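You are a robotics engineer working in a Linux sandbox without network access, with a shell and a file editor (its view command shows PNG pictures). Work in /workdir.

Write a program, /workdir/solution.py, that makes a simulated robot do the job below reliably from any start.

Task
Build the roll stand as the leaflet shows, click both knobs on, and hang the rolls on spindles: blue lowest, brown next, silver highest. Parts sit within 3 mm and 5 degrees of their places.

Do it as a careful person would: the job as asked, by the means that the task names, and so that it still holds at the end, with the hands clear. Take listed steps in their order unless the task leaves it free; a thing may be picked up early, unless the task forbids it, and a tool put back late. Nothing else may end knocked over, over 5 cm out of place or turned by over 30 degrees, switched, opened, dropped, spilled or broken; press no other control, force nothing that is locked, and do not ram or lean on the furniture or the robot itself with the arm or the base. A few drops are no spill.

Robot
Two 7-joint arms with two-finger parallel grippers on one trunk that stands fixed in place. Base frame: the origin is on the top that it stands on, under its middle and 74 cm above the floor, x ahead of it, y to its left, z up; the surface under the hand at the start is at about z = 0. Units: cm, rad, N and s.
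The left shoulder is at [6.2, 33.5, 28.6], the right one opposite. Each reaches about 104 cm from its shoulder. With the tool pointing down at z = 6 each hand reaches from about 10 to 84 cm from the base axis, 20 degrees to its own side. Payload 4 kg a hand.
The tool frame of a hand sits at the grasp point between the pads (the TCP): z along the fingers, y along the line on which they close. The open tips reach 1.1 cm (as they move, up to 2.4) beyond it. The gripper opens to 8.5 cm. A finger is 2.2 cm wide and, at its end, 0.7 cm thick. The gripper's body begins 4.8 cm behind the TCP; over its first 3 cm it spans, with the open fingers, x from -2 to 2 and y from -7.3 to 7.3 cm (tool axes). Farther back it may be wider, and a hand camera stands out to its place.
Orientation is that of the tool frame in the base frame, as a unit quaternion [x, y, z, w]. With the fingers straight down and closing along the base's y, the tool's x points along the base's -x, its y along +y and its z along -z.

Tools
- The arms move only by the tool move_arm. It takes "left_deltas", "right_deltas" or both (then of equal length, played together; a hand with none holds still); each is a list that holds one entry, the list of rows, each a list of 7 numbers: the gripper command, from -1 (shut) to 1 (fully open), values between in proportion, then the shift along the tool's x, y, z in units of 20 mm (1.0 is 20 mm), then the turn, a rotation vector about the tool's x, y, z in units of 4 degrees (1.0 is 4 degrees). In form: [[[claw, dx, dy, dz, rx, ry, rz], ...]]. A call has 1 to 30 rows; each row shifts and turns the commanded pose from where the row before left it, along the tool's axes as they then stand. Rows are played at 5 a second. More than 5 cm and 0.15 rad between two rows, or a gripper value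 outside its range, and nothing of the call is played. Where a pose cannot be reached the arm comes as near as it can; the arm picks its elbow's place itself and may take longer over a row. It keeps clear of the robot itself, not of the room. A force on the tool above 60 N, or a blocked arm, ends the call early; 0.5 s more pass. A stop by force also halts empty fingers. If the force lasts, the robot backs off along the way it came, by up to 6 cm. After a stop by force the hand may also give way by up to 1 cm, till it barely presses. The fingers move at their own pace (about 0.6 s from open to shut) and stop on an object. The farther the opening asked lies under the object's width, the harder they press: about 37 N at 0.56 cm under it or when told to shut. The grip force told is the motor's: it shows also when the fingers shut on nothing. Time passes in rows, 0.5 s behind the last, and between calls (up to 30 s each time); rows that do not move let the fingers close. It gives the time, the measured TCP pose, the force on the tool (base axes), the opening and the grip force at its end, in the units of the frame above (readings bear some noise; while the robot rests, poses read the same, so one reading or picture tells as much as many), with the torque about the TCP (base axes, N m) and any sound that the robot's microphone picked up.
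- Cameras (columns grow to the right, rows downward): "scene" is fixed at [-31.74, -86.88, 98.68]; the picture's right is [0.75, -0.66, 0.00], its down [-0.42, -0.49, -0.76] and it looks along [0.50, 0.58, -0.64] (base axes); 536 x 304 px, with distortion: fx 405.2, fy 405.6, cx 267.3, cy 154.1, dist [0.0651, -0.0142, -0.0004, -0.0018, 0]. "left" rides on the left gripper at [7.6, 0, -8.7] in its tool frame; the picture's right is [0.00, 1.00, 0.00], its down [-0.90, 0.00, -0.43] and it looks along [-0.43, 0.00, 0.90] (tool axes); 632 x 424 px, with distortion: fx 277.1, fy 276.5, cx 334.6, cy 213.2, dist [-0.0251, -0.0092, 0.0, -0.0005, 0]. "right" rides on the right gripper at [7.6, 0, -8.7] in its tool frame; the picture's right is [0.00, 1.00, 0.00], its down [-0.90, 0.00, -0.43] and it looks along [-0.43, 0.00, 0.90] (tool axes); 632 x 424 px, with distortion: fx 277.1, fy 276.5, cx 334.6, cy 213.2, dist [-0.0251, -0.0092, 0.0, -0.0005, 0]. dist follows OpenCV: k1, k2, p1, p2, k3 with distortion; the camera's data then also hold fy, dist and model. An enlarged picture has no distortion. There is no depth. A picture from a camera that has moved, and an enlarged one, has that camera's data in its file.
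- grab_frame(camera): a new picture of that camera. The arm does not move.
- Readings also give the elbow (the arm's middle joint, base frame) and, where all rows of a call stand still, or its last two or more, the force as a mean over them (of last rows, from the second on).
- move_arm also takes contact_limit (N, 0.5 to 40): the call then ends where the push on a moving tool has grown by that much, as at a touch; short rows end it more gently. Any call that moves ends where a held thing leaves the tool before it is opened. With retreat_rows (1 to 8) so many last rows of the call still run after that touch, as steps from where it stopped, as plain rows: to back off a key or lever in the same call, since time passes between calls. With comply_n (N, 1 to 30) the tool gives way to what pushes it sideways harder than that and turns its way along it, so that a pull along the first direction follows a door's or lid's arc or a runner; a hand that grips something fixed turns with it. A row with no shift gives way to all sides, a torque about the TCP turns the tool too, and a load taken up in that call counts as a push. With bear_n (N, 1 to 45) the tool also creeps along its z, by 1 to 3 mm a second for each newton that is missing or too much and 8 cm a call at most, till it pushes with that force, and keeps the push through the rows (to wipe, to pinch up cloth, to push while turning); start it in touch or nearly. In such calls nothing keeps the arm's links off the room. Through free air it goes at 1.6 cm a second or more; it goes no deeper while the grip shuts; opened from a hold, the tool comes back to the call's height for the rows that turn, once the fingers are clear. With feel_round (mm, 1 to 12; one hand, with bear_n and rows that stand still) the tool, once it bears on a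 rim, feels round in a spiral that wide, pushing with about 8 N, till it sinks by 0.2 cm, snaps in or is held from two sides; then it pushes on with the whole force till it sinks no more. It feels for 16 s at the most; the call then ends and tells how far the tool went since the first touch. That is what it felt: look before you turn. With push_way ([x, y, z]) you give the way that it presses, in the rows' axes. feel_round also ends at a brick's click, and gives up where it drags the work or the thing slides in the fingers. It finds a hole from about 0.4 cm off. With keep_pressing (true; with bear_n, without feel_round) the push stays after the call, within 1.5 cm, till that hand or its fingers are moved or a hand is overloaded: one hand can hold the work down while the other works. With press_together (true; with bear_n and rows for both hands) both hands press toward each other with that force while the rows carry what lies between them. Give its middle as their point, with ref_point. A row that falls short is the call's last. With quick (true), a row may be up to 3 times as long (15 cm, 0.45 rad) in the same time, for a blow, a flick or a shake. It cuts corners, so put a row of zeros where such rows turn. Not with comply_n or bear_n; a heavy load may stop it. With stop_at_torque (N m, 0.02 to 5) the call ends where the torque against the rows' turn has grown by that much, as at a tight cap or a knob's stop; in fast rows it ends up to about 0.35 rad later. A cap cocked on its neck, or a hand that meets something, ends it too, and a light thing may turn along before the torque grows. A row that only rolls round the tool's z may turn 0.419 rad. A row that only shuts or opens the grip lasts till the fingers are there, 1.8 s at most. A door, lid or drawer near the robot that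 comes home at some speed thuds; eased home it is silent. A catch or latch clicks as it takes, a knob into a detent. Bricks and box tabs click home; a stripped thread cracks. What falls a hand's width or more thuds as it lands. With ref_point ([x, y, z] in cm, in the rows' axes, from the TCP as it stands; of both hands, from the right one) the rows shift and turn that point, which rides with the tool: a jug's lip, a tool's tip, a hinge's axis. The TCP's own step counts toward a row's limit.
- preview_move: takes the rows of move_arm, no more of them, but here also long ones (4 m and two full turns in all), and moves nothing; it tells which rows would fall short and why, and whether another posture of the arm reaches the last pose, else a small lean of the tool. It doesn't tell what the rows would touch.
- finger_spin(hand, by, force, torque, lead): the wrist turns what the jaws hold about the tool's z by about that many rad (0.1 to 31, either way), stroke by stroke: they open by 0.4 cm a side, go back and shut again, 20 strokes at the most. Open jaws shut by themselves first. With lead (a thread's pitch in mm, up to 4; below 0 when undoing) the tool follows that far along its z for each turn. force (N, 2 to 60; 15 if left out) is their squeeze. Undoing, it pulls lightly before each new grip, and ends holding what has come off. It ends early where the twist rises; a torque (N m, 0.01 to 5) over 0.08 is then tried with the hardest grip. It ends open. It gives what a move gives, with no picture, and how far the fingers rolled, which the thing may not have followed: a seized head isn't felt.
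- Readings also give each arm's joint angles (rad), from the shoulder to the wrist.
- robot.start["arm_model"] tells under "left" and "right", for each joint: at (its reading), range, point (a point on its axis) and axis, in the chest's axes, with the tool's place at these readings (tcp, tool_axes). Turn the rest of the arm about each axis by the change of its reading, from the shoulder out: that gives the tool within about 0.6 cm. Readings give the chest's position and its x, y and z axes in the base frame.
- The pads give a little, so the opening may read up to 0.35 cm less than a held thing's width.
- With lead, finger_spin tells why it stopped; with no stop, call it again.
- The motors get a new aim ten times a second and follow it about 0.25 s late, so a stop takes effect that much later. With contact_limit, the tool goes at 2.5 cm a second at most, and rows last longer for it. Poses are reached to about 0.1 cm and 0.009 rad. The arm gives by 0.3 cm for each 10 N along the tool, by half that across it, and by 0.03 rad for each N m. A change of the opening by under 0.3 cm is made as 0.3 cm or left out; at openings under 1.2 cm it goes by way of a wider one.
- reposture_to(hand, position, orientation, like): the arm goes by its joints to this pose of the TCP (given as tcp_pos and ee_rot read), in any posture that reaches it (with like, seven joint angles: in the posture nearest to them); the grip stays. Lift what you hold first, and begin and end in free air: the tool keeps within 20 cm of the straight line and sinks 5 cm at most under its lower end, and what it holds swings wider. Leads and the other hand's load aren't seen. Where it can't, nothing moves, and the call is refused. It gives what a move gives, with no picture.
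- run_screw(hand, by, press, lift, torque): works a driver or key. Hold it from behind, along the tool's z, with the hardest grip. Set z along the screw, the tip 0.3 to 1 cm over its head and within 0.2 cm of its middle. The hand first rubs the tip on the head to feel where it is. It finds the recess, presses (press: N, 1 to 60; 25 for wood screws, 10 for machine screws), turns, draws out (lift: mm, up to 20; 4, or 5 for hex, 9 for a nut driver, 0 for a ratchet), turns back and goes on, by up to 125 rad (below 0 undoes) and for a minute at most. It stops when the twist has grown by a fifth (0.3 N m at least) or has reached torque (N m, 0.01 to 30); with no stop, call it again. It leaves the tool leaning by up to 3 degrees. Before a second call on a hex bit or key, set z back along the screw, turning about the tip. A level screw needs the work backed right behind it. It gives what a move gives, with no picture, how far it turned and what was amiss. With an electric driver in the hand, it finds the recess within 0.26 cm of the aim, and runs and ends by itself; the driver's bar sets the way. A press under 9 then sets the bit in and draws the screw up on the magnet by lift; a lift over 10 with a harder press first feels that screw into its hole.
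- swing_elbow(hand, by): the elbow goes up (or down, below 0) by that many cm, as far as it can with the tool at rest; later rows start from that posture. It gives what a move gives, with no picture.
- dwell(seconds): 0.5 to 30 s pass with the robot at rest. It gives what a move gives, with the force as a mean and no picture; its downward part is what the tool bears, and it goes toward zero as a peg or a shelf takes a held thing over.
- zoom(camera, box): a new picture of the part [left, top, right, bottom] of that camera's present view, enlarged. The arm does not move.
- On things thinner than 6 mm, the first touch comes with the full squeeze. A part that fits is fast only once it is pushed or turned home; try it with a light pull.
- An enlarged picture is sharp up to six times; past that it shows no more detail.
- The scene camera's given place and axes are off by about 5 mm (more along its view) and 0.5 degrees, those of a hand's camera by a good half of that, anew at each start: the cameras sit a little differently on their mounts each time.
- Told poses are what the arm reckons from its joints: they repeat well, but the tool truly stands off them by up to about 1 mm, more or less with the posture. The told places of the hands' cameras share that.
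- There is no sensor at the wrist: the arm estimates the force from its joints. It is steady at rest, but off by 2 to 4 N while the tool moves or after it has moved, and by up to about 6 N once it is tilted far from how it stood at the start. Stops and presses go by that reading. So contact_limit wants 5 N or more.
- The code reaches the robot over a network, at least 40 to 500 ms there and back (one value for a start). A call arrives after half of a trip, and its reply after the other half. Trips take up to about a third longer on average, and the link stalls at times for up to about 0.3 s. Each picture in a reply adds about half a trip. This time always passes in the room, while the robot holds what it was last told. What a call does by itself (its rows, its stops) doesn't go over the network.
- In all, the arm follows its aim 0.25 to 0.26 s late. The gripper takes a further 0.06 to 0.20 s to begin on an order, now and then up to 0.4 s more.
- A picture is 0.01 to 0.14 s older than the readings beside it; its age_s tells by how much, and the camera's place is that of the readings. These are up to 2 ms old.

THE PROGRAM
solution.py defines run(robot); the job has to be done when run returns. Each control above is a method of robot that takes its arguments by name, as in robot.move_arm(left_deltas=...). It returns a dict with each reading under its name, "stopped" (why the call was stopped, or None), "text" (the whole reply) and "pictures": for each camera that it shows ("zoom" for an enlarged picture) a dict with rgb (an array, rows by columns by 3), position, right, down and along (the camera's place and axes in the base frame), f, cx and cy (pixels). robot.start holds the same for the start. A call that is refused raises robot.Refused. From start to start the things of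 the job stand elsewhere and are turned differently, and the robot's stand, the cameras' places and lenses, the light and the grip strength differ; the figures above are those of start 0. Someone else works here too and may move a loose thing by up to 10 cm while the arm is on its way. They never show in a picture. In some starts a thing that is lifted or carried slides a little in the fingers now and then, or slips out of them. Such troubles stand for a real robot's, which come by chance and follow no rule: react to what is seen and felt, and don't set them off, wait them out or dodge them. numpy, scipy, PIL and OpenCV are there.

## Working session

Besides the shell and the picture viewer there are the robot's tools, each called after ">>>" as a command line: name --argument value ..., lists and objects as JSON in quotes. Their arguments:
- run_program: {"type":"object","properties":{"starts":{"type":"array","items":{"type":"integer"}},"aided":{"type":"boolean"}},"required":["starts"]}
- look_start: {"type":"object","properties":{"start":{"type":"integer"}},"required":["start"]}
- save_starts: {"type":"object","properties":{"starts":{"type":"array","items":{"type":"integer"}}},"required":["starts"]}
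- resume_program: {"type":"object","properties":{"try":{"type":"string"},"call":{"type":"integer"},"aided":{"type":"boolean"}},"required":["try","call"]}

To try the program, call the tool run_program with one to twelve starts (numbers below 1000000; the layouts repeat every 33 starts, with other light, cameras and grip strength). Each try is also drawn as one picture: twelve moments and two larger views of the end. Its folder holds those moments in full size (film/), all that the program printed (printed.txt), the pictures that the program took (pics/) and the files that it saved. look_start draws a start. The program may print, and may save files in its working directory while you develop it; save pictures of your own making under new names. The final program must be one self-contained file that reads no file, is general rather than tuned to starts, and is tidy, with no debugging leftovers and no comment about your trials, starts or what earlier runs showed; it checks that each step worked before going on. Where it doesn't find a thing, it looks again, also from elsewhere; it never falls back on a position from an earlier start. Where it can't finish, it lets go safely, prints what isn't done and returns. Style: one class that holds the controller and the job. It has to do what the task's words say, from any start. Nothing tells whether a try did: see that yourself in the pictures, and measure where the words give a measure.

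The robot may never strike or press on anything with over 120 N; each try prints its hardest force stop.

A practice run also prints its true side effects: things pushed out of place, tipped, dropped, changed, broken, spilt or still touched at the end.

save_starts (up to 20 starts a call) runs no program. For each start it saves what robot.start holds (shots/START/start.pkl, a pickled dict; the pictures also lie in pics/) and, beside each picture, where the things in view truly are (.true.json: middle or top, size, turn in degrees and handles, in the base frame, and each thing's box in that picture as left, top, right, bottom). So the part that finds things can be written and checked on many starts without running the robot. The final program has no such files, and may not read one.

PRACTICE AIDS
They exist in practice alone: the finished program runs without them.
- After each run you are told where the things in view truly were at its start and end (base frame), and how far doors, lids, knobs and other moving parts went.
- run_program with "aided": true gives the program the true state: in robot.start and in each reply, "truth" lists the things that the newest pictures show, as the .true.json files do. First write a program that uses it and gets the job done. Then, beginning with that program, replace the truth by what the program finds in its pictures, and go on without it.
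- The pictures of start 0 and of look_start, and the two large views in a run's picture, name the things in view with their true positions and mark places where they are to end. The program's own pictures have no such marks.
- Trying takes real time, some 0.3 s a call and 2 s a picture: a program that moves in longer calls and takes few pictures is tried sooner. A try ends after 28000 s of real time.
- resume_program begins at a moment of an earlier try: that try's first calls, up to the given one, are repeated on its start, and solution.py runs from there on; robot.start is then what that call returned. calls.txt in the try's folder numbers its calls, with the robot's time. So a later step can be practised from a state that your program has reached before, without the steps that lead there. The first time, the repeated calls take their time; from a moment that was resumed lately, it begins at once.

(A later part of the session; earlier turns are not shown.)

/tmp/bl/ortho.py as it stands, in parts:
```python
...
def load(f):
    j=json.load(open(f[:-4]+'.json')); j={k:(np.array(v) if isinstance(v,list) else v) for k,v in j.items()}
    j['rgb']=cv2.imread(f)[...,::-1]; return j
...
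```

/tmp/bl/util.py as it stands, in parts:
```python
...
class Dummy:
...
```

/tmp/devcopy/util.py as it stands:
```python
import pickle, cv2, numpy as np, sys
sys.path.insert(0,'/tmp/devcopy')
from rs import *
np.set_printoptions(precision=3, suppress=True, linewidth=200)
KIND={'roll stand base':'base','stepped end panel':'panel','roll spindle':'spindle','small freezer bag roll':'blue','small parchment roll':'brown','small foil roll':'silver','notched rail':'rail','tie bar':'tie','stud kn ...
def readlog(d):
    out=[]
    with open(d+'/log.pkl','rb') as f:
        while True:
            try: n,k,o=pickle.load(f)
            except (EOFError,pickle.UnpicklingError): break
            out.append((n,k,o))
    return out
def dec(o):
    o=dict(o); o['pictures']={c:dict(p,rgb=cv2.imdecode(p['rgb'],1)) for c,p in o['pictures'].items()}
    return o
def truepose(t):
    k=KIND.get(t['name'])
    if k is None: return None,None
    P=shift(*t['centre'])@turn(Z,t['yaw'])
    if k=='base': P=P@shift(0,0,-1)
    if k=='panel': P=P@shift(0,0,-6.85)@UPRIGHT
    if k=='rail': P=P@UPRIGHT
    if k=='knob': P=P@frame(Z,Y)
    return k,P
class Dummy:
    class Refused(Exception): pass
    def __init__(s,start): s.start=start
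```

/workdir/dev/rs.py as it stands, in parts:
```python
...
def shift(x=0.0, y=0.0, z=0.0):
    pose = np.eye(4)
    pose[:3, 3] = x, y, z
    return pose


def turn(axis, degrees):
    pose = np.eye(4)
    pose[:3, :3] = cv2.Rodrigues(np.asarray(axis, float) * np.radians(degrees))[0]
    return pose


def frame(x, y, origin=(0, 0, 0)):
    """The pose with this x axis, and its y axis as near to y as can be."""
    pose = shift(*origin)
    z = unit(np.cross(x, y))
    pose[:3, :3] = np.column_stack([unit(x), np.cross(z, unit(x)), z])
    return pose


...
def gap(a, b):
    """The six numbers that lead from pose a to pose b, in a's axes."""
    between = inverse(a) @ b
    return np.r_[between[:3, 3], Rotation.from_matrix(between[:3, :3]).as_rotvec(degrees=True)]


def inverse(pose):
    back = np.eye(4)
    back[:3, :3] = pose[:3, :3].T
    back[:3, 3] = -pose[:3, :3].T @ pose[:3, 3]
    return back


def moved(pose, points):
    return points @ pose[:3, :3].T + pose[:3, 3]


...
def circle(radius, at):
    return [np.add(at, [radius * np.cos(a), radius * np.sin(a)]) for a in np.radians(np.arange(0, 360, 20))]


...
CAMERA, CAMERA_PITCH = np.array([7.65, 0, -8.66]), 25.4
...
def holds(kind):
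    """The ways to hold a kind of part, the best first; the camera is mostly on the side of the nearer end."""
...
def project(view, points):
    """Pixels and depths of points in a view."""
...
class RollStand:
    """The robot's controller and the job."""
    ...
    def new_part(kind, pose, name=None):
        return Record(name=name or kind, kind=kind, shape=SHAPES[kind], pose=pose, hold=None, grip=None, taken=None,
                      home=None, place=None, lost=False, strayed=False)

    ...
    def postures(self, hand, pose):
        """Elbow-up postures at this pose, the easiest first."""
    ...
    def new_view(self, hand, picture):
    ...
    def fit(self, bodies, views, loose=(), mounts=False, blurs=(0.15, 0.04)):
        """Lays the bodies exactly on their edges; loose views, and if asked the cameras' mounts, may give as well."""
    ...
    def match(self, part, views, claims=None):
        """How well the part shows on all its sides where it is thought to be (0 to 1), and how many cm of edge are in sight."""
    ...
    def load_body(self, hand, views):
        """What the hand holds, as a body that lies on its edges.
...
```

```bash
cd /workdir/dev; sed -n 345,372p p1_shapes.py; sed -n 418,492p p1_shapes.py; cat util.py | head -60; sed -n 1,80p t_fall.py
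```

```text
PLACES = {"panel": [shift(x, 0, BASE_TOP) @ frame(Y, Z) for x in (-SLOT_X, SLOT_X)],
          "rail": [shift(0, RAIL_Y, BASE_TOP + RAIL_FLOOR - RAIL_NOTCH + 1.5) @ UPRIGHT],
          "tie": [shift(0, STUD_Y, BASE_TOP + POST_TOP + 0.5)],
          "knob": [shift(x, STUD_Y, BASE_TOP + POST_TOP + 1 + KNOB_HEIGHT / 2) @ ON_END for x in (-SLOT_X, SLOT_X)],
          **{roll: [shift(0, y, BASE_TOP + floor + NECK_RADIUS - SAG)] for roll, (y, floor) in SEATS.items()}}
ENTRIES = {"panel": [(0, 0, 4.0), (0, 0, 1.6)], "rail": [(0, 0, 6.0), (0, 0, 3.0)], "tie": [(0, 0, 5.0), (0, 0, 2.6)],
           "knob": [(0, 0, 4.5), (0, 0, 1.8)], **dict.fromkeys(SEATS, [(0, -2, 16.0), (0, -1, 6.0), (0, 0, 3.3)])}

# A spindle's way into a roll, as offsets from there: first alongside it, where both cameras see both, then through.
ASIDE, ALONGSIDE, BEFORE, BEGUN, THROUGH = (-26.0, 6.2, 0), (-4.5, 6.2, 0), (-26.0, 0, 0), (-23.0, 0, 0), (0.12, 0, 0)

# Where the hands may meet, with y towards the side of the one that holds the part, and the cost.
MEETING_SPOTS = [(x, y, z, abs(x - 34) / 30 + abs(y - 14) / 30 + (z - 25) / 8) for x in (34, 42, 28) for y in (16, 6, 26, -4) for z in (25, 31)]

# Where on the base a knob can be set down on its way to a stud.
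KNOB_SPOTS = [(x, y, KNOB_LEVELS[2]) for x, y in ((0, 0), (0, 4), (0, -4), (4, 0), (-4, 0))]

# How far a load may have slid in the fingers: along the tool's x and z, and about its y.
SLIDES = [shift(x, 0, z) @ turn(Y, pitch) for x, z in ((0, 0), (0, 0.8), (0, 1.6), (-1, 0.3), (1, 0.3))
          for pitch in (0, 8, -8, 16, -16, 26, -26, 37, -37, 48, -48)]

BENCH = np.array(list(itertools.product(np.arange(-2, 70, 1.5), np.arange(-75, 75, 1.5), [0.0])))

# Where a stud may be, from where it was seen.
NEARBY = np.array(list(itertools.product(np.linspace(-0.6, 0.6, 41), repeat=2)))


def in_roll(roll):

# Holds for turning a knob over: the angle off its top, where the tips are, the cost, and the fingers' clearance.
TURNING_HOLDS = [(90, 0.35, 0.6, 4.0, 2.0), (90, 0.35, 0.6, 4.5, 1.0), (90, 0.35, 0.25, 5.0, 0.8), (75, 0.3, 0.5, 4.2, 1.4),
                 (60, 0.2, 0.25, 4.6, 1.4), (45, 0, 0, 5.0, 1.4), (135, 0, 0, 5.0, 1.4), (150, 0.2, -0.15, 5.3, 1.4)]

# Holds at a spindle's end: where the tips are, how far the hand leans outward, and the cost.
SPINDLE_HOLDS = [(-13.75, -0.9, 25, 0.0), (-13.65, -0.9, 15, 0.8), (-13.55, -0.22, 25, 1.2), (-13.45, -0.9, 0, 3.0), (-13.45, -0.5, 0, 3.5)]


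def new_hold(cost, pose, width, clearance, proper=True):
    """The tool's pose in the part's axes, what the fingers span there, and how far they open to get there or away."""
    return Record(cost=cost, pose=pose, width=width, opening=width + clearance, proper=proper)


def pinches(kind, tips, way, across, pitches, clearance, cost=0.0, width=None):
    """Holds with the finger tips at a point of the part; with a width of their own they are only makeshifts."""
    part, found, proper = SHAPES[kind], [], width is None
    width = width or part.width
    balls = hand_balls(width)
    balls = balls[balls[:, 3] > 0.2]
    for pitch in pitches:
        pose = frame(np.cross(across, way), across, tips) @ shift(z=-0.9) @ turn(Y, pitch) @ shift(z=0.9 - tip_depth(width))
        if np.min(distance(part, moved(pose, balls[:, :3])) - balls[:, 3]) > 0.1:
            found.append(new_hold(cost + abs(pitch - pitches[0]) / 15, pose, width, clearance, proper))
    return found


@lru_cache(maxsize=None)
def holds(kind):
    """The ways to hold a kind of part, the best first; the camera is mostly on the side of the nearer end."""
    some, many = (0, 15, -15), (0, 15, -15, 30, -30, 45, -45)
    if kind == "panel":
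        found = [hold for side, cost in ((-1, 0.0), (1, 0.3)) for depth, more in ((5.8, 0.0), (6.5, 0.5))
                 for hold in pinches(kind, (2.4, depth, 0), -Y, side * Z, many[:5], 1.8, cost + more)]
    elif kind == "rail":
        found = pinches(kind, (4.5, -0.1, 0), -Y, Z, many, 2.0) + pinches(kind, (4.5, 0.3, 0), -Y, Z, many, 2.0, 0.5)
    elif kind == "tie":
        found = pinches(kind, (4.5, 0, -0.8), -Z, -Y, many, 1.6) + pinches(kind, (4.5, 0, -0.25), -Z, -Y, many, 1.6, 0.8)
    elif kind == "knob":
        found = [hold for tips, cost in ((-0.6, 0.0), (-0.25, 0.7))
                 for hold in pinches(kind, (tips, 0, 0), -X, Y, many, 2.0, cost)]
        for side, (degrees, x, z, cost, clearance) in itertools.product((1, -1), TURNING_HOLDS):
            pose = shift(x, 0, side * z) @ turn(Y, side * degrees - 90) @ shift(z=-tip_depth(KNOB_WIDTH))
            found.append(new_hold(cost, pose, KNOB_WIDTH, clearance))
    elif kind == "spindle":
        found = [hold for x, tips, pitch, cost in SPINDLE_HOLDS for hold in pinches(kind, (x, 0, tips), -Z, -Y, [pitch], 1.8, cost)]
    else:
        found = [hold for tips, cost in ((-1.4, 0.0), (-0.9, 0.7), (-0.5, 1.8)) for hold in pinches(kind, (0, 0, tips), -Z, -Y, some, 1.6, cost)]
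        found += [hold for x in (0, 1.2, -1.2, 2.3, -2.3, 3.5, -3.5)
                  for hold in pinches(kind, (x, 0, -0.8), -Z, -Y, some, 1.0, 1.8 + 1.4 * abs(x))]
    return sorted(found, key=lambda hold: hold.cost)


@lru_cache(maxsize=None)
def makeshifts(kind):
    """All ways to take a part that has fallen, also those from which the other hand has to take it over."""
    if kind == "knob":
        return []
    if kind == "panel":
        grips = [((x, y, 0.3 * face), face * Z, across, width, cost) for face in (1, -1)
                 for x, y, across, width, cost in ((-5.3, 2.4, Y, 6.8, 0.0), (9.4, 11.2, X, 2.2, 2.0))]
        grips += [((x, y, 0), way, Z, 1.2, 1.0) for x, y, way in ((-8, 1.7, X), (8, 3, -X), (0, 1.5, Y), (-7, 2.5, -Y))]
    elif kind in ("rail", "tie"):
        grips = [((x, 0, 0.25 * face), face * Z, Y, {"rail": 3.0, "tie": 2.8}[kind], abs(x - 4) / 4) for face in (1, -1) for x in (4, 0, 8.5)]
        grips += [((x, 0.2 * edge, 0), edge * Y, Z, 1.0, abs(x - 4) / 4) for edge in (1, -1) for x in (4, 0, 8)]
    else:
        grips = [((x, 0, -0.5), -Z, Y, SHAPES[kind].width, x / 4) for x in (0, 4, 7.5)]
    found = [hold for (tips, way, across, width, cost), side, (clearance, more) in itertools.product(grips, (1, -1), ((1.6, 4), (0.7, 7)))
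             for hold in pinches(kind, tips, way, side * across, (0, 25, -25), clearance, cost + more, width)]
    return sorted(found + holds(kind), key=lambda hold: hold.cost)


def easiest(choices):
    return min(choices, key=lambda choice: choice[0], default=(np.inf, None, None))

import pickle, cv2, numpy as np, sys
sys.path.insert(0,'/workdir/dev')
from rs import *
np.set_printoptions(precision=3, suppress=True, linewidth=200)
KIND={'roll stand base':'base','stepped end panel':'panel','roll spindle':'spindle','small freezer bag roll':'blue','small parchment roll':'brown','small foil roll':'silver','notched rail':'rail','tie bar':'tie','stud knob':'knob'}
def readlog(d):
    out=[]
    with open(d+'/log.pkl','rb') as f:
        while True:
            try: n,k,o=pickle.load(f)
            except (EOFError,pickle.UnpicklingError): break
            out.append((n,k,o))
    return out
def dec(o):
    o=dict(o); o['pictures']={c:dict(p,rgb=cv2.imdecode(p['rgb'],1)) for c,p in o['pictures'].items()}
    return o
def truepose(t):
    k=KIND.get(t['name'])
    if k is None: return None,None
    P=shift(*t['centre'])@turn(Z,t['yaw'])
    if k=='base': P=P@shift(0,0,-1)
    if k=='panel': P=P@shift(0,0,-6.85)@UPRIGHT
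    if k=='rail': P=P@UPRIGHT
    if k=='knob': P=P@frame(Z,Y)
    return k,P
class Dummy:
    class Refused(Exception): pass
    def __init__(s,start): s.start=start
"""Kinematic dry run of taking fallen parts."""
from t_blind import *
def build(j,upto):
    for kind,place in j.steps[:upto]:
        part=j.spare(kind)[0]; part.place=place
        if kind in SEATS: j.spare('spindle')[0].place=shift(z=SAG)@place
    j.stand()
def case(a):
    what,n=a; out=io.StringIO(); t=time.time(); rng=np.random.default_rng(n)
    with contextlib.redirect_stdout(out):
        try:
            r,j=setup(n); j.look_inside=lambda *a:None
            k={'panel':rng.integers(2),'rail':2,'tie':3,'spindle':7,'both':7}[what]; build(j,k); kind,place=j.steps[k]
            part=j.spare(kind if what!='spindle' else what)[0]; part.strayed=True
            rest={'panel':shift(z=.6)@turn(X,180*rng.integers(2)),'rail':shift(z=.5),'tie':shift(z=1.4)@turn(X,90),'spindle':shift(z=.8),'both':shift(z=2.2)}[what]
            for _ in range(5000):
                up=2*(rng.random()<.3 and what=='panel' and k==0)
                part.pose=(shift(*j.parts['base'].pose[:2,3],2) if up else shift(rng.uniform(12,52),rng.uniform(-35,35)))@turn(Z,rng.uniform(0,360))@rest@shift(*-part.shape.middle*[1,1,0])
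                ob=j.obstacles('left',[part],alone=True); pts=moved(part.pose,part.shape.points[::4])
                if up or j.room(np.c_[pts+[0,0,.6],0*pts[:,0]],ob)>.5: break
            if what=='both':
                s=j.spare('spindle')[0]; s.pose=shift(z=-SAG)@part.pose@shift(rng.uniform(-6,6)); s.strayed=True
            print('AT',part.pose[:3,3].round(),round(heading(part.pose[:3,0])))
            (j.hang if kind in SEATS else j.fit_on)(kind,place); res='OK'
        except Trouble as e: res='TROUBLE '+str(e)
        except Exception: res=traceback.format_exc()[-700:]
    L=out.getvalue().splitlines(); open(f'/tmp/fall_{what}{n}.txt','w').write(out.getvalue())
    return f"{what} {n} {res} t={r.t:.0f} cpu={time.time()-t:.0f} | "+' ; '.join(' '.join(l.split()) for l in L if l.startswith(('AT','  meet','  hang')) or l.split()[0] in SHAPES)
if __name__=='__main__':
    with Pool(2) as p:
        for s in p.imap(case,[(w,int(n)) for w in sys.argv[1].split(',') for n in sys.argv[2:]]): print(s,flush=True)
```

```bash
cd /workdir/dev; cat t_blind.py; cat rs.py | head -5; cat > t_409.py <<'E'
from t_blind import *
import json
P='/workdir/runs/031_start409/pics/'
hold=holds('spindle')[0]
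ims=[]
for name in ('505_right','511_right','518_right','520_right'):
    im=cv2.imread(P+name+'.png'); im=(255*(im/255.)**.7).astype(np.uint8); jj=json.load(open(P+name+'.json'))
    cam=frame(jj['right'],jj['down'],jj['position'])
    camt=frame([0,1,0],[-np.cos(np.radians(CAMERA_PITCH)),0,-np.sin(np.radians(CAMERA_PITCH))],CAMERA)
    tool=cam@inverse(camt); print(name,tool[:3,3],tool[:3,2])
    view=Record(pose=cam,dist=np.array(jj['dist']),focal=np.array([jj['f'],jj['fy']]),centre=np.array([jj['cx'],jj['cy']]))
    im=cv2.resize(im,None,fx=2,fy=2,interpolation=cv2.INTER_CUBIC)
    for k,p in enumerate((0,15,30,45)):
        pose=tool@shift(z=1.2)@turn(Y,-p)@shift(z=-1.2)@inverse(hold.pose)
        print(p,moved(pose,14.5*X))
        for x in (-11,-6,0,6,11,14.5):
            for s in (-.8,.8):
                px=project(view,moved(pose,np.array([[x,s,0]])))[0][0]
                cv2.circle(im,tuple(int(2*v+.5) for v in px),2,[(0,255,0),(0,255,255),(0,0,255),(255,0,255)][k],-1)
    ims.append(im[:600,500:850])
cv2.imwrite('/tmp/m4.png',np.hstack(ims))
E
python3 t_409.py
```

```text
"""Kinematic dry run of the whole job on the true layouts, without pictures."""
from util import *
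import json, glob, time, io, contextlib, traceback
from multiprocessing import Pool
class Fake:
    class Refused(Exception): pass
    def __init__(s,start): s.start=start; s.t=0; s.rep=0; s.least=(9,'')
    def bind(s,j): s.j=j; s.q={h:j.joints[h].copy() for h in HANDS}; s.w={h:8.5 for h in HANDS}
    def reply(s,stopped=None):
        o={'stopped':stopped,'t':round(s.t),'text':'chest axes'+' '*70}
        for h in HANDS:
            P=s.j.forward(h,s.q[h])[0]; o[h+'_joint angles']=s.q[h].tolist(); o[h+'_tcp_pos']=P[:3,3].tolist(); o[h+'_ee_rot']=Rotation.from_matrix(P[:3,:3]).as_quat().tolist(); o[h+'_grip_width']=s.w[h]; o[h+'_force']=[0,0,0]; o[h+'_grasp_force']=10.0; o['heard']='snap'
        return o
    def move_arm(s,**k):
        for h in HANDS:
            if h+'_deltas' in k:
                P=s.j.forward(h,s.q[h])[0]; rows=k[h+'_deltas'][0]; assert len(rows)<=30
                for r in rows:
                    st=np.array(r[1:])*[2,2,2,4,4,4]; assert norm(st[:3])<=5 and norm(st[3:])<=8.59,(st,)
                    P=P@motion(st); q=s.j.settle(h,s.q[h],P); a=s.j.arms[h]
                    if q is None or np.any(q<a.low-.06) or np.any(q>a.high+.03): return s.reply('joint limit')
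                    s.q[h]=q; s.t+=.2
                w=(rows[-1][0]+1)*4.25
                if w<.01:
                    near=min(s.j.parts.values(),key=lambda p:distance(p.shape,moved(inverse(p.pose),moved(P,np.array([[0,0,1.3]]))))[0]-(.7 if p.kind in SEATS else 0)*1)
                    w=s.w[h] if s.j.holds[h] else near.shape.width
                s.w[h]=w; s.t+=.7
        return s.reply()
    def reposture_to(s,hand,like,**k):
        s.t+=np.abs(s.q[hand]-like).max()/.35; s.rep+=1; s.q[hand]=np.array(like); return s.reply()
    def dwell(s,**k): return s.reply()
class Blind(RollStand):
    def look(s,h): return Record(pose=s.tool[h]@s.camera[h])
    def snap(s,*a,**k): pass
    def examine(s,p): pass
    def wrong_way_round(s,*a): return False
    def fit(s,*a,**k): pass
    def match(s,*a,**k): return 1.0,100
    def clasp(s,hand,part,width): s.asked[hand]=width; s.play(hand,[s.tool[hand]]); return True
    def lower(s,hand,target,force,beyond=0): s.play(hand,line([s.tool[hand],target],.25)); return 0.0
def truth(n):
    things=[]
    for f in glob.glob(f'/workdir/shots/{n}/pics/*.true.json'):
        for t in json.load(open(f))['things']:
            if not any(t['name']==u['name'] and t['centre']==u['centre'] for u in things): things.append(t)
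    return things
def setup(n):
    start=pickle.load(open(f'/workdir/shots/{n}/start.pkl','rb')); r=Fake(start); j=Blind(r); r.bind(j); count={}
    for t in truth(n):
        k,P=truepose(t)
        if 'draining' in t['name']:
            k='left tray' if t['size'][2]>3 else 'right tray'; P=shift(*t['centre'][:2],0)@turn(Z,t['yaw']+90)
        if k is None: continue
        if k in SEATS and 0<t['tilt']<8 and t['foot_top_z'][1]-t['foot_top_z'][0]>t['size'][1]+.3:
            rise=np.degrees(np.arcsin((t['foot_top_z'][1]-t['foot_top_z'][0]-t['size'][1])/20)); tray=[u for u in truth(n) if 'draining' in u['name'] and u['size'][2]>3]
            toward=P[:3,0]@(np.array(tray[0]['centre'])-P[:3,3]) if tray else 1
            P=P@turn(Y,-rise*np.sign(toward))
        if k=='knob' and t['tilt']==90: P=shift(*t['centre'])@turn(Z,t['yaw'])
        if k=='knob' and t['tilt']==180: P=P@turn(Z,180)
        count[k]=count.get(k,0)+1; name=f'{k} {count[k]}' if k in('panel','knob','spindle') else k
        j.parts[name]=j.new_part(k,P,name)
    for k,c,at in (('knob',1,(18,-20)),('knob',2,(12,-10)),('silver',1,None)):
        if count.get(k,0)<c:
            name=f'{k} {c}' if at else k; j.parts[name]=j.new_part(k,shift(*at,1.05)@ON_END if at else shift(13,9,1.75)@turn(Z,60),name)
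    for k,y in (('left tray',1),('right tray',-1)):
        if k not in j.parts: j.parts[k]=j.new_part(k,(j.parts['brown'].pose@shift(0,-3.3,-3.9) if y>0 else j.parts['tie'].pose@shift(0,-7.6,-2.3))@turn(Z,90))
    left,right=(j.parts[name].pose[:3,3] for name in('left tray','right tray')); leaflet=unit(np.array([-26.5,0,19.3]))
    j.limits=[(Z,0.0),(-X,-right[0]-38),(-Y,-max((left[1]+right[1])/2+56,left[1]+21))]
    lf=[t for t in truth(n) if 'leaflet' in t['name']][0]
    j.fixtures=[j.new_part('mast foot',np.eye(4)),j.new_part('leaflet',shift(lf['centre'][0]-9.9,lf['centre'][1]))]
    return r,j
def one(n):
    out=io.StringIO(); t=time.time(); r=Fake(None)
    with contextlib.redirect_stdout(out):
        try:
            r,j=setup(n); j.stand_up_knobs(); j.face_stand()
            for _ in range(12):
                for kind,place in j.remaining()[:1]: (j.hang if kind in SEATS else j.fit_on)(kind,place)
            j.look_over(); res="OK"
        except Trouble as e: res='TROUBLE '+str(e); print(traceback.format_exc(),{h:(j.tool[h][:3,3],j.joints[h]) for h in HANDS})
        except Exception: res=traceback.format_exc()[-700:]
    L=out.getvalue().splitlines(); open(f'/tmp/blind_{n}.txt','w').write(out.getvalue())
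    brief=' '.join(l.split()[0][:2]+l.split()[1][0].upper()+str(round(float(l.split()[2]),1)) for l in L if len(l.split())==4 and l.split()[0] in SHAPES and l.split()[1] in HANDS)
    return f"{n} {res} t={r.t:.0f} rep={r.rep} cpu={time.time()-t:.0f} | {brief} | {[' '.join(l.split()[1:3]) for l in L if l.startswith('  hang')]} {[' '.join(l.split()[-3:]) for l in L if l.startswith('  meet')]}"
if __name__=='__main__':
    ns=[int(a) for a in sys.argv[1:]] or range(33)
    with Pool(2) as p:
        for s in p.imap(one,ns): print(s,flush=True)
"""Builds the roll stand of the leaflet and hangs the three rolls on it.

Parts are found by fitting their outlines to the pictures of the hand cameras.  Grips and paths are
chosen with a model of the arms and the bench, and each step is checked before the next begins.
Lengths are in cm, angles in degrees (joints in rad), and poses are 4 x 4 matrices.
505_right [ 36.59  -44.117  10.537] [-0.31   0.417 -0.854]
0 [ 35.721 -15.217   9.166]
15 [ 33.268 -16.312   2.254]
30 [ 31.017 -19.268  -4.163]
45 [ 29.12  -23.883  -9.648]
511_right [ 34.396 -41.162  11.737] [-0.32   0.406 -0.856]
0 [ 33.256 -12.286  10.09 ]
15 [ 30.764 -13.471   3.207]
30 [ 28.494 -16.51   -3.165]
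45 [ 26.599 -21.196  -8.591]
518_right [27.435 -3.05  27.901] [-0.008  0.545 -0.839]
0 [27.263 25.776 30.519]
15 [27.227 25.754 23.104]
30 [27.204 23.814 15.947]
45 [27.197 20.087  9.536]
520_right [27.547 -2.882 27.822] [-0.004  0.549 -0.836]
0 [27.414 25.931 30.586]
15 [27.401 25.946 23.17 ]
30 [27.397 24.042 16.004]
45 [27.403 20.348  9.574]
```

View /tmp/m4.png

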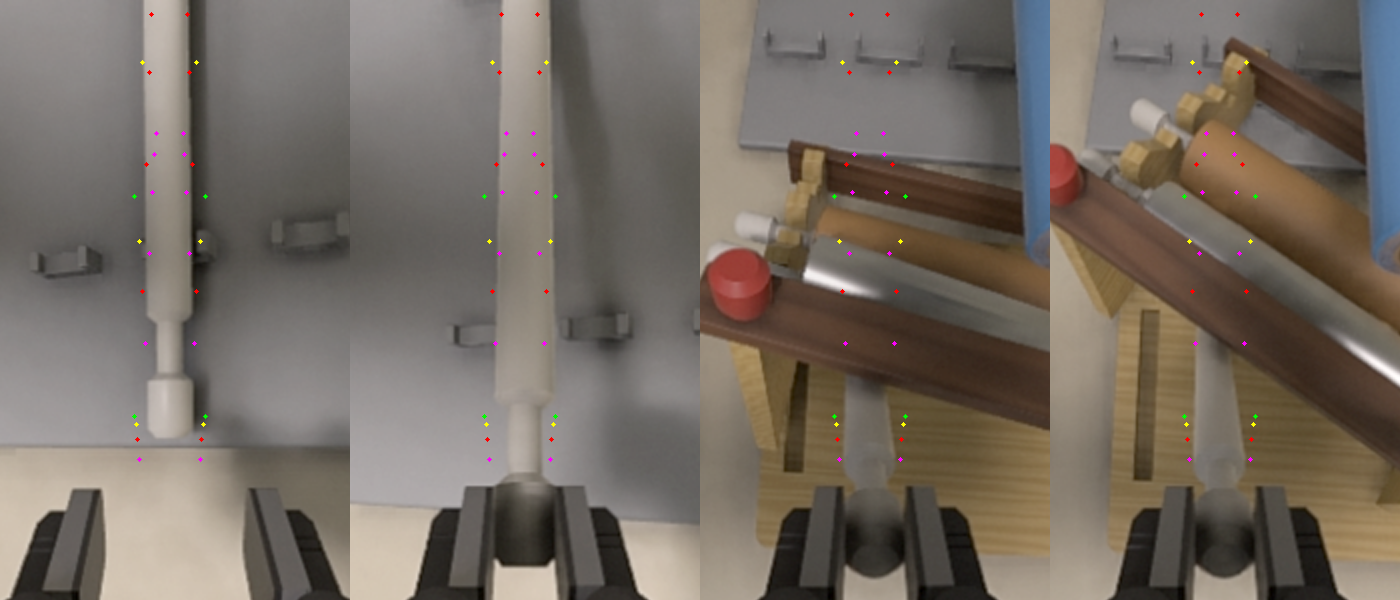

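```bash
cd /workdir/dev; sed -i "s/for name in ('505_right','511_right','518_right','520_right')/for name in sys.argv[1:]/" t_409.py; python3 t_409.py 343_right 350_right 438_right 444_right 511_right | grep right; grep -n '"spindle"' p1_shapes.py
```

```text
343_right [ 38.503 -40.771  11.102] [-0.001  0.259 -0.966]
350_right [27.675 -2.695 26.479] [ 0.004  0.258 -0.966]
438_right [ 28.879 -40.945  11.17 ] [ 0.002  0.254 -0.967]
444_right [27.746 -2.625 26.554] [ 0.01   0.248 -0.969]
511_right [ 34.396 -41.162  11.737] [-0.32   0.406 -0.856]
313:    "spindle": shape([solid([mirrored([(10.1, 0.8), (10.45, NECK_RADIUS), (12.15, NECK_RADIUS), (12.5, 0.8), (14.25, 0.8),
333:        "spindle": 0.28, "silver": 0.25, "brown": 0.4, "blue": 0.4, "knob": 0.25}
336:         "tie": [(shift(z=2.3), RACKED)], "spindle": [(shift(z=2.6), RACKED)],
462:    elif kind == "spindle":
```

View /tmp/m4.png

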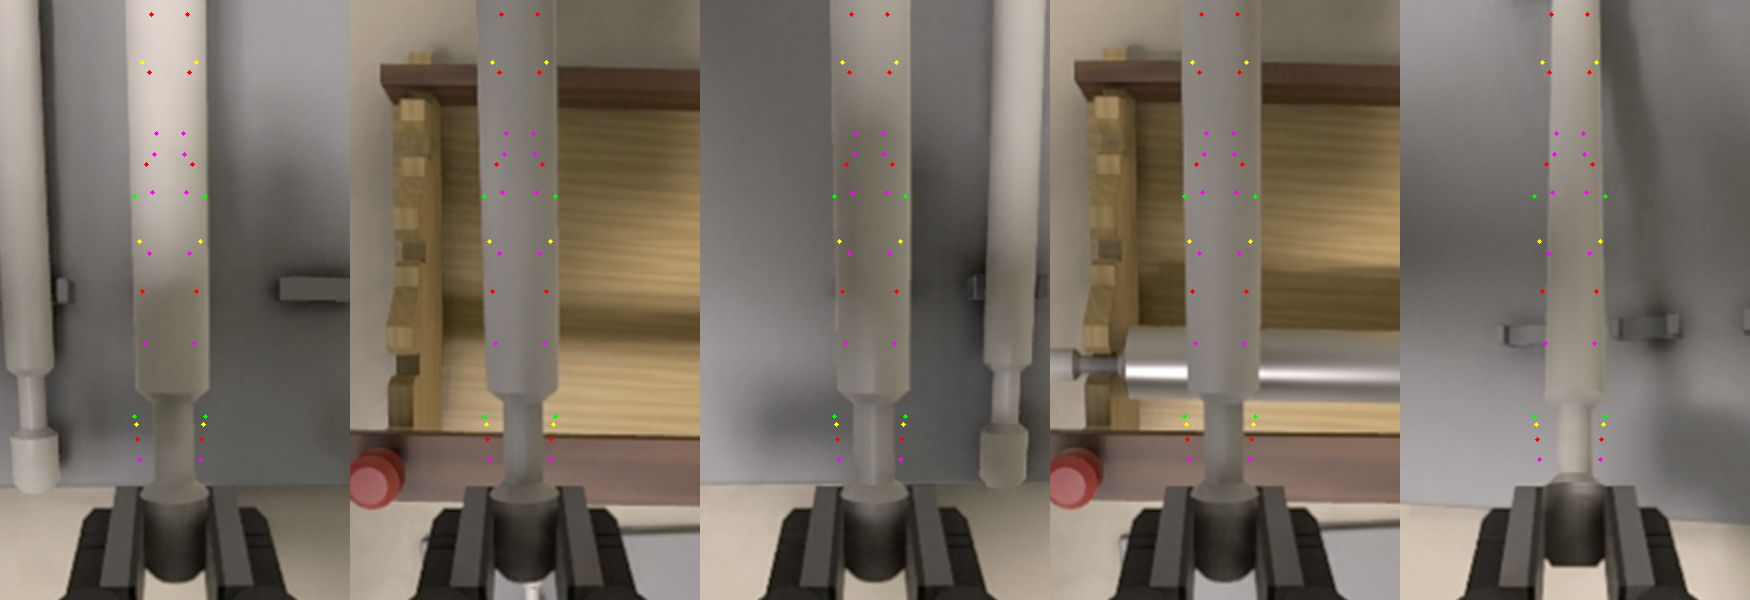

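```bash
cd /workdir/dev; sed -n 275,285p p1_shapes.py; sed -n 303,322p p1_shapes.py; sed -n 383,418p p1_shapes.py; sed -n 494,511p p1_shapes.py; grep -h "^spindle \(left\|right\)" ../runs/02[5-9]*/verbose.txt ../runs/030*/verbose.txt | head -70
```

```text
def roll_shape(radius, width, colour):
    profile = [(-ROLL_END, CORE), (-ROLL_END, radius), (ROLL_END, radius), (ROLL_END, CORE), (-ROLL_END, CORE)]
    return shape([solid([profile])], colour, width=width)


def tray_shape(cradles, height, reach):
    posts = [solid([oblong(reach, 0.5, at=(x, y))], (1, height)) for x in cradles for y in (-7.7, 7.7)]
    return shape([solid([oblong(15, 15)], (0, 1))] + posts, "grey", step=1.0)


# The stand's axes: x along the spindles, y from the low front to the high back, z up from the bench.
SHAPES = {
    "base": shape([solid([oblong(13.5, 11, 1.0)] + SLOTS, (0, BASE_TOP))] + [solid([slot], (0, 0.9)) for slot in SLOTS],
                  "wood", step=0.5),
    "panel": shape([solid([PANEL_OUTLINE], (-0.6, 0.6)), STUD], "wood", step=0.3, width=1.2),
    "rail": shape([solid([mirrored([(10.5, -1.5), (10.65, -1.2), (10.65, -0.3), (11.95, -0.3), (11.95, -1.2),
                                    (12.1, -1.5), (13.3, -1.5), (13.3, 1.5)])], (-0.5, 0.5))], "dark", step=0.3, width=1.0),
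    "tie": shape([solid([oblong(13.3, 1.4, 0.55)] + [circle(0.5, (x, 0)) for x in (-SLOT_X, SLOT_X)],
                        (-0.5, 0.5))], "dark", step=0.3, width=2.8),
    "knob": shape([solid([[(-1.05, 0.6), (-1.05, 0.92), (0.6, 1.04), (1.05, 0.68), (1.05, 0), (0.35, 0), (0.35, 0.45),
                           (-0.9, 0.45), (-1.05, 0.6)]])], "red", step=0.15, width=KNOB_WIDTH),
    "spindle": shape([solid([mirrored([(10.1, 0.8), (10.45, NECK_RADIUS), (12.15, NECK_RADIUS), (12.5, 0.8), (14.25, 0.8),
                                       (SPINDLE_END, 0.55), (SPINDLE_END, 0)])])], "white", step=0.3, width=1.6),
    "silver": roll_shape(1.77, 3.5, "silver"),
    "brown": roll_shape(2.2, 4.3, "brown"),
    "blue": roll_shape(2.07, 4.1, "blue"),
    "left tray": tray_shape((-11, -4, 3.3), 3.5, 2.5),
    "right tray": tray_shape((-7.3, -2.5, 2.3, 7.6), 2.4, 1.7),
    "leaflet": shape([solid([[(0, 0), (19.3, 0), (19.3, 26.5)]], (-21, 21), frame(X, Z))], "white", step=1.0),
    "mast foot": shape([solid([oblong(9.5, 3, at=(-1.5, 0))], (0, 11)), solid([circle(5.5, (0, 0))], (0, 8))], step=3.0),
}
def tip_depth(opening):
    """How far the finger tips reach beyond the TCP at this opening."""
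    return np.sqrt(5.72 ** 2 - (3.71 - (OPEN - opening) / 2) ** 2) - 3.25


@lru_cache(maxsize=None)
def finger_pieces(opening):
    """Convex pieces of one finger: half width along x, and outline in the tool's y and z."""
    pad, tip = opening / 2, tip_depth(opening)
    knuckle = [np.interp(opening, (0, 3, 5.5, OPEN), v) for v in ((5.7, 6.1, 6.3, 6.35), (-6.7, -7.3, -8.05, -9.0))]
    return [(1.1, [(pad, tip), (pad + 0.7, tip), (pad + 0.7, tip - 3.8), (pad, tip - 3.8)]),
            (0.7, [(pad + 0.7, tip - 0.7), (pad + 1.3, tip - 0.7), (pad + 2.8, tip - 4.2), (pad + 0.7, tip - 3.8)]),
            (1.4, [(pad + 1.3, tip - 3.8), (pad + 3.1, tip - 4.6), (knuckle[0] + 0.65, knuckle[1]),
                   (knuckle[0], knuckle[1] - 0.6), (pad + 1.3, tip - 5.4)]),
            (1.9, [(pad + 0.1, tip - 3.9), (pad + 1.3, tip - 3.9), (2.2, -8.0), (0.7, -8.0)])]


@lru_cache(maxsize=None)
def hand_balls(opening):
    """The hand as rows of x, y, z and radius in the tool's axes, with the room that each needs."""
    balls = []
    for k, (half, outline) in enumerate(finger_pieces(opening)):
        for a, b in zip(outline, outline[1:] + outline[:1]):
            for y, z in [a] + list(spaced(a, b, 0.6 if k < 2 else 1.0)):
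                balls += [(x, side * y, z, 0.1 if k < 2 else 0.3) for x in (-half, 0, half) for side in (-1, 1)]
    balls += [(x, y, -5.8, 1.5) for x in (-1, 1) for y in (-2, 0, 2)]
    balls += [(0, y, -8.3, 3.0) for y in (-2, 2)]
    balls += [(0, 0, z, 4.6) for z in (-11.5, -14.5)] + [(0, 0, z, 5.0) for z in (-18, -22, -26)]
    balls += [(x, y, z, 1.7) for x, z in ((8.0, -9.4), (8.6, -11.0), (5.5, -11.8)) for y in (-1.1, 1.1)]
    balls += [(-4.0, y, z, 1.9) for y in (-1.2, 1.2) for z in (-9.5, -11.8)]
    balls += [(5.0, y, -16.5, 3.4) for y in (-2.2, 2.2)]
    return np.array(balls)


# ---------------------------------------------------------------- holds

def twins(kind, pose):
    """All poses in which the part looks as it does in this one."""
    if kind == "panel":
        return [pose]
    if kind in ("rail", "tie"):
        flips = [np.eye(4), turn(Y, 180)] + [turn(X, 180), turn(Z, 180)] * (kind == "tie")
        return [pose @ flip for flip in flips]
    if abs(pose[2, 0]) < 0.8:
        pose = frame(pose[:3, 0], np.cross(Z, pose[:3, 0]), pose[:3, 3])
    if kind == "knob":
        return [pose @ turn(X, spin) for spin in range(0, 360, 30 if abs(pose[2, 0]) > 0.8 else 15)]
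    spins = [0] + [side * spin for spin in (8, 14, 20, 27, 35, 45, 54, 62, 70) for side in (1, -1)]
    return [pose @ turn(Z, flip) @ turn(X, spin) for flip in (0, 180) for spin in spins]


# ---------------------------------------------------------------- pictures

# Mean and spread of log(red / green), log(blue / green) and log(green), against the bench's colour.
spindle left 2.01 916.3
spindle left 2.78 987.2
spindle left 2.35 577.0
spindle left 7.11 703.7
spindle right 4.35 1185.7
spindle right 1.56 1395.8
spindle right 1.74 1427.5
spindle right 2.21 1479.2
spindle right 1.95 687.2
spindle right 1.73 815.0
spindle right 2.27 1108.7
spindle left 2.11 538.8
spindle right 2.35 713.3
spindle right 2.49 846.2
spindle left 1.95 935.7
spindle right 1.65 700.8
spindle right 1.77 831.7
spindle right 2.27 968.6
spindle right 2.11 505.0
spindle right 2.16 618.7
spindle right 2.24 737.4
spindle left 1.85 544.7
spindle right 2.41 664.4
spindle right 2.24 808.5
spindle right 2.03 480.6
spindle right 1.9 855.8
spindle right 1.85 991.6
spindle right 1.93 510.4
spindle right 1.68 721.9
spindle right 2.24 905.1
spindle left 2.38 416.2
spindle right 1.97 552.2
spindle right 1.75 679.1
spindle right 1.88 516.6
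spindle left 2.08 618.9
spindle right 1.67 669.2
spindle right 2.23 967.4
spindle right 2.07 482.7
spindle right 2.23 565.7
spindle right 1.77 624.0
spindle right 2.25 780.8
spindle right 1.71 857.9
spindle left 5.19 417.4
spindle right 1.84 548.7
spindle right 1.5 630.4
spindle right 1.89 688.0
spindle right 1.69 521.9
spindle right 1.76 644.8
spindle right 2.27 772.6
spindle left 1.95 865.0
spindle left 1.74 1573.0
```

>>> save_starts --starts '[409]'

```text
shots/409: start.pkl, pics/000_scene.true.json, pics/000_right.true.json, pics/000_left.true.json
```

```bash
cd /workdir; cp -r dev dev_bak10; cat dev/ed.py; cat build.py; cat dev/h_job.py; cat dev/rec.py | head -70; sed -n 1,25p dev/p1_shapes.py
```

```text
def sub(path, old, new, count=1):
    path='/workdir/dev/'+path
    s=open(path).read(); assert s.count(old)>=1, (path, old); open(path,'w').write(s.replace(old,new,count))
def cut(path, start, end, new):
    path='/workdir/dev/'+path
    s=open(path).read(); a=s.index(start); b=s.index(end,a) if end else len(s); open(path,'w').write(s[:a]+new+s[b:])
P1,P2,P3,P4,P5,P6='p1_shapes.py','p2_arm.py','p3_vision.py','p4_survey.py','p5_handle.py','p6_job.py'
import sys,glob
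src=''.join(open(f).read() for f in sorted(glob.glob('/workdir/dev/p[0-9]_*.py')))
open('/workdir/dev/rs.py','w').write(src)
if len(sys.argv)>1:
    src+='\n\n'+open('/workdir/dev/rec.py').read()+'\n'+open(sys.argv[1]).read()
open('/workdir/solution.py','w').write(src)
def run(robot):
    import contextlib
    robot = Rec(robot)
    with open('verbose.txt', 'w', buffering=1) as f, contextlib.redirect_stdout(f):
        if RESUME:
            j, _ = restore(robot, RESUME); j.survey = j.face_stand = lambda: None
        else:
            j = RollStand(robot)
        step = j.persist
        def logged(*a, **k):
            dump(j, robot, 0); print('#', robot.n, *a[1:2]); return step(*a, **k)
        j.persist = logged
        j.work()
    for l in open('verbose.txt'):
        if any(w in l for w in ('Trouble', 'Giving', 'The stand')): print(l.rstrip()[-150:])
    print(round(time.time() - robot.t0), round(robot.sim), j.reply['t'])
RESUME = None
import pickle, time, traceback
np.set_printoptions(precision=2, suppress=True, linewidth=200)
class Rec:
    def __init__(s, r):
        s._r = r; s.start = r.start; s.Refused = r.Refused; s.f = open('log.pkl', 'wb'); s.t0 = time.time(); s.sim = 0; s.n = 0
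        s.put('start', {}, r.start)
    def put(s, n, k, o):
        if isinstance(o, dict):
            o = dict(o); o['pictures'] = {c: {a: (cv2.imencode('.png', b)[1] if a == 'rgb' else b) for a, b in p.items()} for c, p in o.get('pictures', {}).items()}
        pickle.dump((n, k, o), s.f); s.f.flush()
    def __getattr__(s, n):
        def f(**k):
            t = time.time()
            try:
                o = getattr(s._r, n)(**k)
            except s.Refused as e:
                s.put(n, k, str(e)); raise
            s.sim += time.time() - t; s.n += 1
            s.put(n, k, o)
            return o
        return f
def dump(j, robot, k):
    pickle.dump((k, {a: b for a, b in vars(j).items() if a not in ("robot", "look", "sight", "persist", "survey", "face_stand", "play", "find_again")}), open(f'ck_{robot.n}.pkl', 'wb'))
def restore(robot, path):
    k, d = pickle.load(open('/workdir/runs/' + path, 'rb')); j = RollStand.__new__(RollStand); vars(j).update(d); j.robot = robot
    for p in j.parts.values(): p.shape = SHAPES[p.kind]; vars(p).setdefault('hold', None); vars(p).setdefault('strayed', False)
    vars(j).setdefault('refused', {h: [] for h in HANDS}); vars(j).setdefault('shunned', [])
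    vars(j).setdefault("heard", ""); robot.n = int(path.split('_')[-1][:-4])
    return j, k
def truth_check(j, robot):
    look = j.look
    def f(hand):
        o = robot.grab_frame(camera=hand); view = j.new_view(hand, o['pictures'][hand]); j.truth = o.get('truth', []); return view
    j.look = f; sight = j.sight
    def g(hand, *a, **k):
        r = sight(hand, *a, **k); compare(j); return r
    j.sight = g
def compare(j):
    things = j.truth if isinstance(j.truth, list) else j.truth.get('things', [])
    for p in j.holds['left'] + j.holds['right']:
        word = dict(silver='foil', brown='parch', blue='freezer').get(p.kind, p.kind)
        for t in things:
            if word in t['name'] and norm(np.array(t['centre']) - p.pose[:3, 3]) < 4:
                rise = t['foot_top_z'][1] - t['foot_top_z'][0] - t['size'][1]
                print('    T', p.kind, p.pose[:3, 3] - t['centre'], 'rise %.2f est %.2f' % (rise, p.pose[2, 0] * t['size'][0]))
"""Builds the roll stand of the leaflet and hangs the three rolls on it.

Parts are found by fitting their outlines to the pictures of the hand cameras.  Grips and paths are
chosen with a model of the arms and the bench, and each step is checked before the next begins.
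Lengths are in cm, angles in degrees (joints in rad), and poses are 4 x 4 matrices.
"""
import heapq
import itertools
from functools import lru_cache, partial
from types import SimpleNamespace as Record

import cv2
import numpy as np
from scipy import fft
from scipy.spatial.transform import Rotation

HANDS = ("left", "right")
OTHER = {"left": "right", "right": "left"}
X, Y, Z = np.eye(3)
OPEN = 8.5
SHORT = "it fell short"


# ---------------------------------------------------------------- poses
```

```bash
cd /workdir/dev; grep -n "class Trouble" -A3 p*.py; cat > t_droop.py <<'E'
from util import *
import json,time
P='/workdir/runs/031_start409/pics/'
start=pickle.load(open('/workdir/shots/409/start.pkl','rb'))
def view_of(j,name,width):
    hand=name.split('_')[1]; jj=json.load(open(P+name+'.json')); jj['rgb']=cv2.imread(P+name+'.png')[...,::-1]
    j.tool[hand]=frame(jj['right'],jj['down'],jj['position'])@inverse(j.camera[hand]); j.width[hand]=width
    q=j.postures(hand,j.tool[hand])
    if q: j.joints[hand]=q[0]
    return j.new_view(hand,jj)
if __name__=='__main__':
  j=RollStand(Dummy(start)); view_of(j,'005_right',8.5)
  sp=j.parts['spindle']=j.new_part('spindle',np.eye(4)); j.holds['right']=[sp]
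  for name,k in (('343_right',1),('350_right',1),('438_right',1),('444_right',1),('511_right',2),('518_right',2),('520_right',2)):
    v=view_of(j,name,1.5); hold=holds('spindle')[k]
    for up in (0,10,20,30):
        sp.taken=sp.grip=shift(z=1.2)@turn(Y,up)@shift(z=-1.2)@inverse(hold.pose); t=time.time()
        b=j.load_body('right',[v]); j.fit([b],[v]); g=inverse(j.tool['right'])@sp.pose
        print(name,up,gap(inverse(hold.pose)@shift(-13.7),g@shift(-13.7)).round(2),b.slid,round(j.match(sp,[v])[0],2),round(time.time()-t,1))
E
python3 t_droop.py
```

```text
p1_shapes.py:686:class Trouble(Exception):
p1_shapes.py-687-    """A step did not work out."""
343_right 0 [-0.19  0.01 -0.17 -0.    0.81  0.65] False 0.27 0.1
343_right 10 [-0.17  0.01 -0.35 -0.05 -2.93  0.61] True 0.25 0.1
343_right 20 [-0.21  0.01 -0.17  0.03  2.34  0.65] True 0.27 1.6
343_right 30 [-0.18  0.   -0.25 -0.02 -0.68  0.66] True 0.27 1.5
350_right 0 [-0.17  0.01 -0.1  -0.    0.71  0.57] False 0.29 0.0
350_right 10 [-0.15  0.01 -0.3  -0.04 -3.71  0.46] True 0.26 0.0
350_right 20 [-0.2   0.01 -0.1   0.03  2.48  0.6 ] True 0.29 1.6
350_right 30 [-0.19  0.01 -0.09  0.04  2.8   0.6 ] True 0.29 1.4
438_right 0 [-0.17  0.   -0.16 -0.    0.17  0.26] False 0.23 0.0
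438_right 10 [-0.15  0.01 -0.31 -0.02 -3.45  0.24] True 0.22 0.0
438_right 20 [-0.17  0.   -0.23 -0.01 -1.31  0.25] True 0.24 1.5
438_right 30 [-0.17  0.   -0.23 -0.01 -1.31  0.25] True 0.24 1.4
444_right 0 [-0.16 -0.   -0.13 -0.    0.61  0.24] False 0.26 0.0
444_right 10 [-0.14 -0.   -0.29 -0.02 -3.22  0.19] True 0.24 0.0
444_right 20 [-0.19 -0.01 -0.35 -0.01 -1.43  0.26] True 0.26 1.5
444_right 30 [-0.19 -0.01 -0.35 -0.01 -1.43  0.26] True 0.26 1.4
511_right 0 [-0.08 -0.05 -0.86 -0.01 10.86 -0.17] True 0.35 0.0
511_right 10 [-0.01 -0.04 -0.21 -0.07 18.36 -0.23] True 0.4 1.8
511_right 20 [-0.03 -0.04 -0.15 -0.04 17.04 -0.22] True 0.4 1.6
511_right 30 [-0.01 -0.04 -0.27 -0.04 17.   -0.22] True 0.41 1.6
518_right 0 [-1.84  0.13 -0.24  0.11 48.12  0.13] True 0.08 1.8
518_right 10 [  0.07  -0.03   0.25  -0.   -10.47  -0.05] False 0.05 1.8
518_right 20 [  0.08   0.02   0.24  -0.01 -19.6    0.08] False 0.05 1.7
518_right 30 [  1.16  -0.04  -0.2    0.07 -67.16  -0.12] True 0.06 1.6
520_right 0 [-2.04  0.13 -0.37  0.29 48.86  0.54] True 0.1 1.8
520_right 10 [-0.22 -0.1  -0.45 -0.01 -9.77 -0.03] False 0.06 1.8
520_right 20 [ -0.04   0.02  -0.1   -0.01 -20.78   0.08] False 0.06 1.7
520_right 30 [-0.41 -0.05 -0.02 -0.03 18.83 -0.13] True 0.08 1.7
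```

```bash
cd /workdir; for f in runs/0{2,3}*/verbose.txt; do awk -v f=$f '/^spindle (left|right)/{c=$3; n=0; s=f" "$0} /pick spindle/{s=s" |"$0} /^  hand/{ if(s!="" && n==0){ print s" |"$0; n=1; s=""} }' $f; done | awk '$4>2.6 || /SLID/' | cut -c1-230; grep -h "spindle.*slipped\|spindle does not" runs/0{2,3}*/verbose.txt | sort | uniq -c
```

```text
runs/023_start122/verbose.txt spindle left 4.16 428.9 | pick spindle 3 left [-0.02  0.04 -0.01 -0.    0.09  0.01] 0.56 31 |  hand [ 0.02  0.02 -0.1   0.31  0.12] 0.41
runs/026_start172/verbose.txt spindle left 2.78 987.2 | pick spindle 3 left [ 0.05  0.07 -0.08  0.   -0.02  0.14] 0.5 37 |  hand [ 0.03 -0.02 -0.15 -1.64 -0.12] 0.43
runs/026_start173/verbose.txt spindle left 7.11 703.7 | pick spindle 2 left [-0.04 -0.01 -0.08  0.   -0.43 -0.03] 0.49 56 |  hand [ 0.04  0.04 -0.19  0.3   0.01] 0.35
runs/026_start173/verbose.txt spindle right 4.35 1185.7 | pick spindle 2 right [-0.03 -0.04 -0.19  0.   -0.42  0.16] 0.56 33 |  hand [-0.17  0.09  0.2  -2.06 -0.06] 0.39
runs/029_start287/verbose.txt spindle left 5.19 417.4 | pick spindle 2 left [-0.02 -0.04  0.09  0.    0.11  0.19] 0.5 33 |  hand [ 0.03  0.02 -0.01  0.66 -0.16] 0.32
      2 Trouble: the silver roll's spindle does not go into its notches.
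      1 Trouble: the spindle 2 slipped out of the left hand.
      1 Trouble: the spindle 3 slipped out of the left hand.
      5 Trouble: the spindle does not go into the roll.
```

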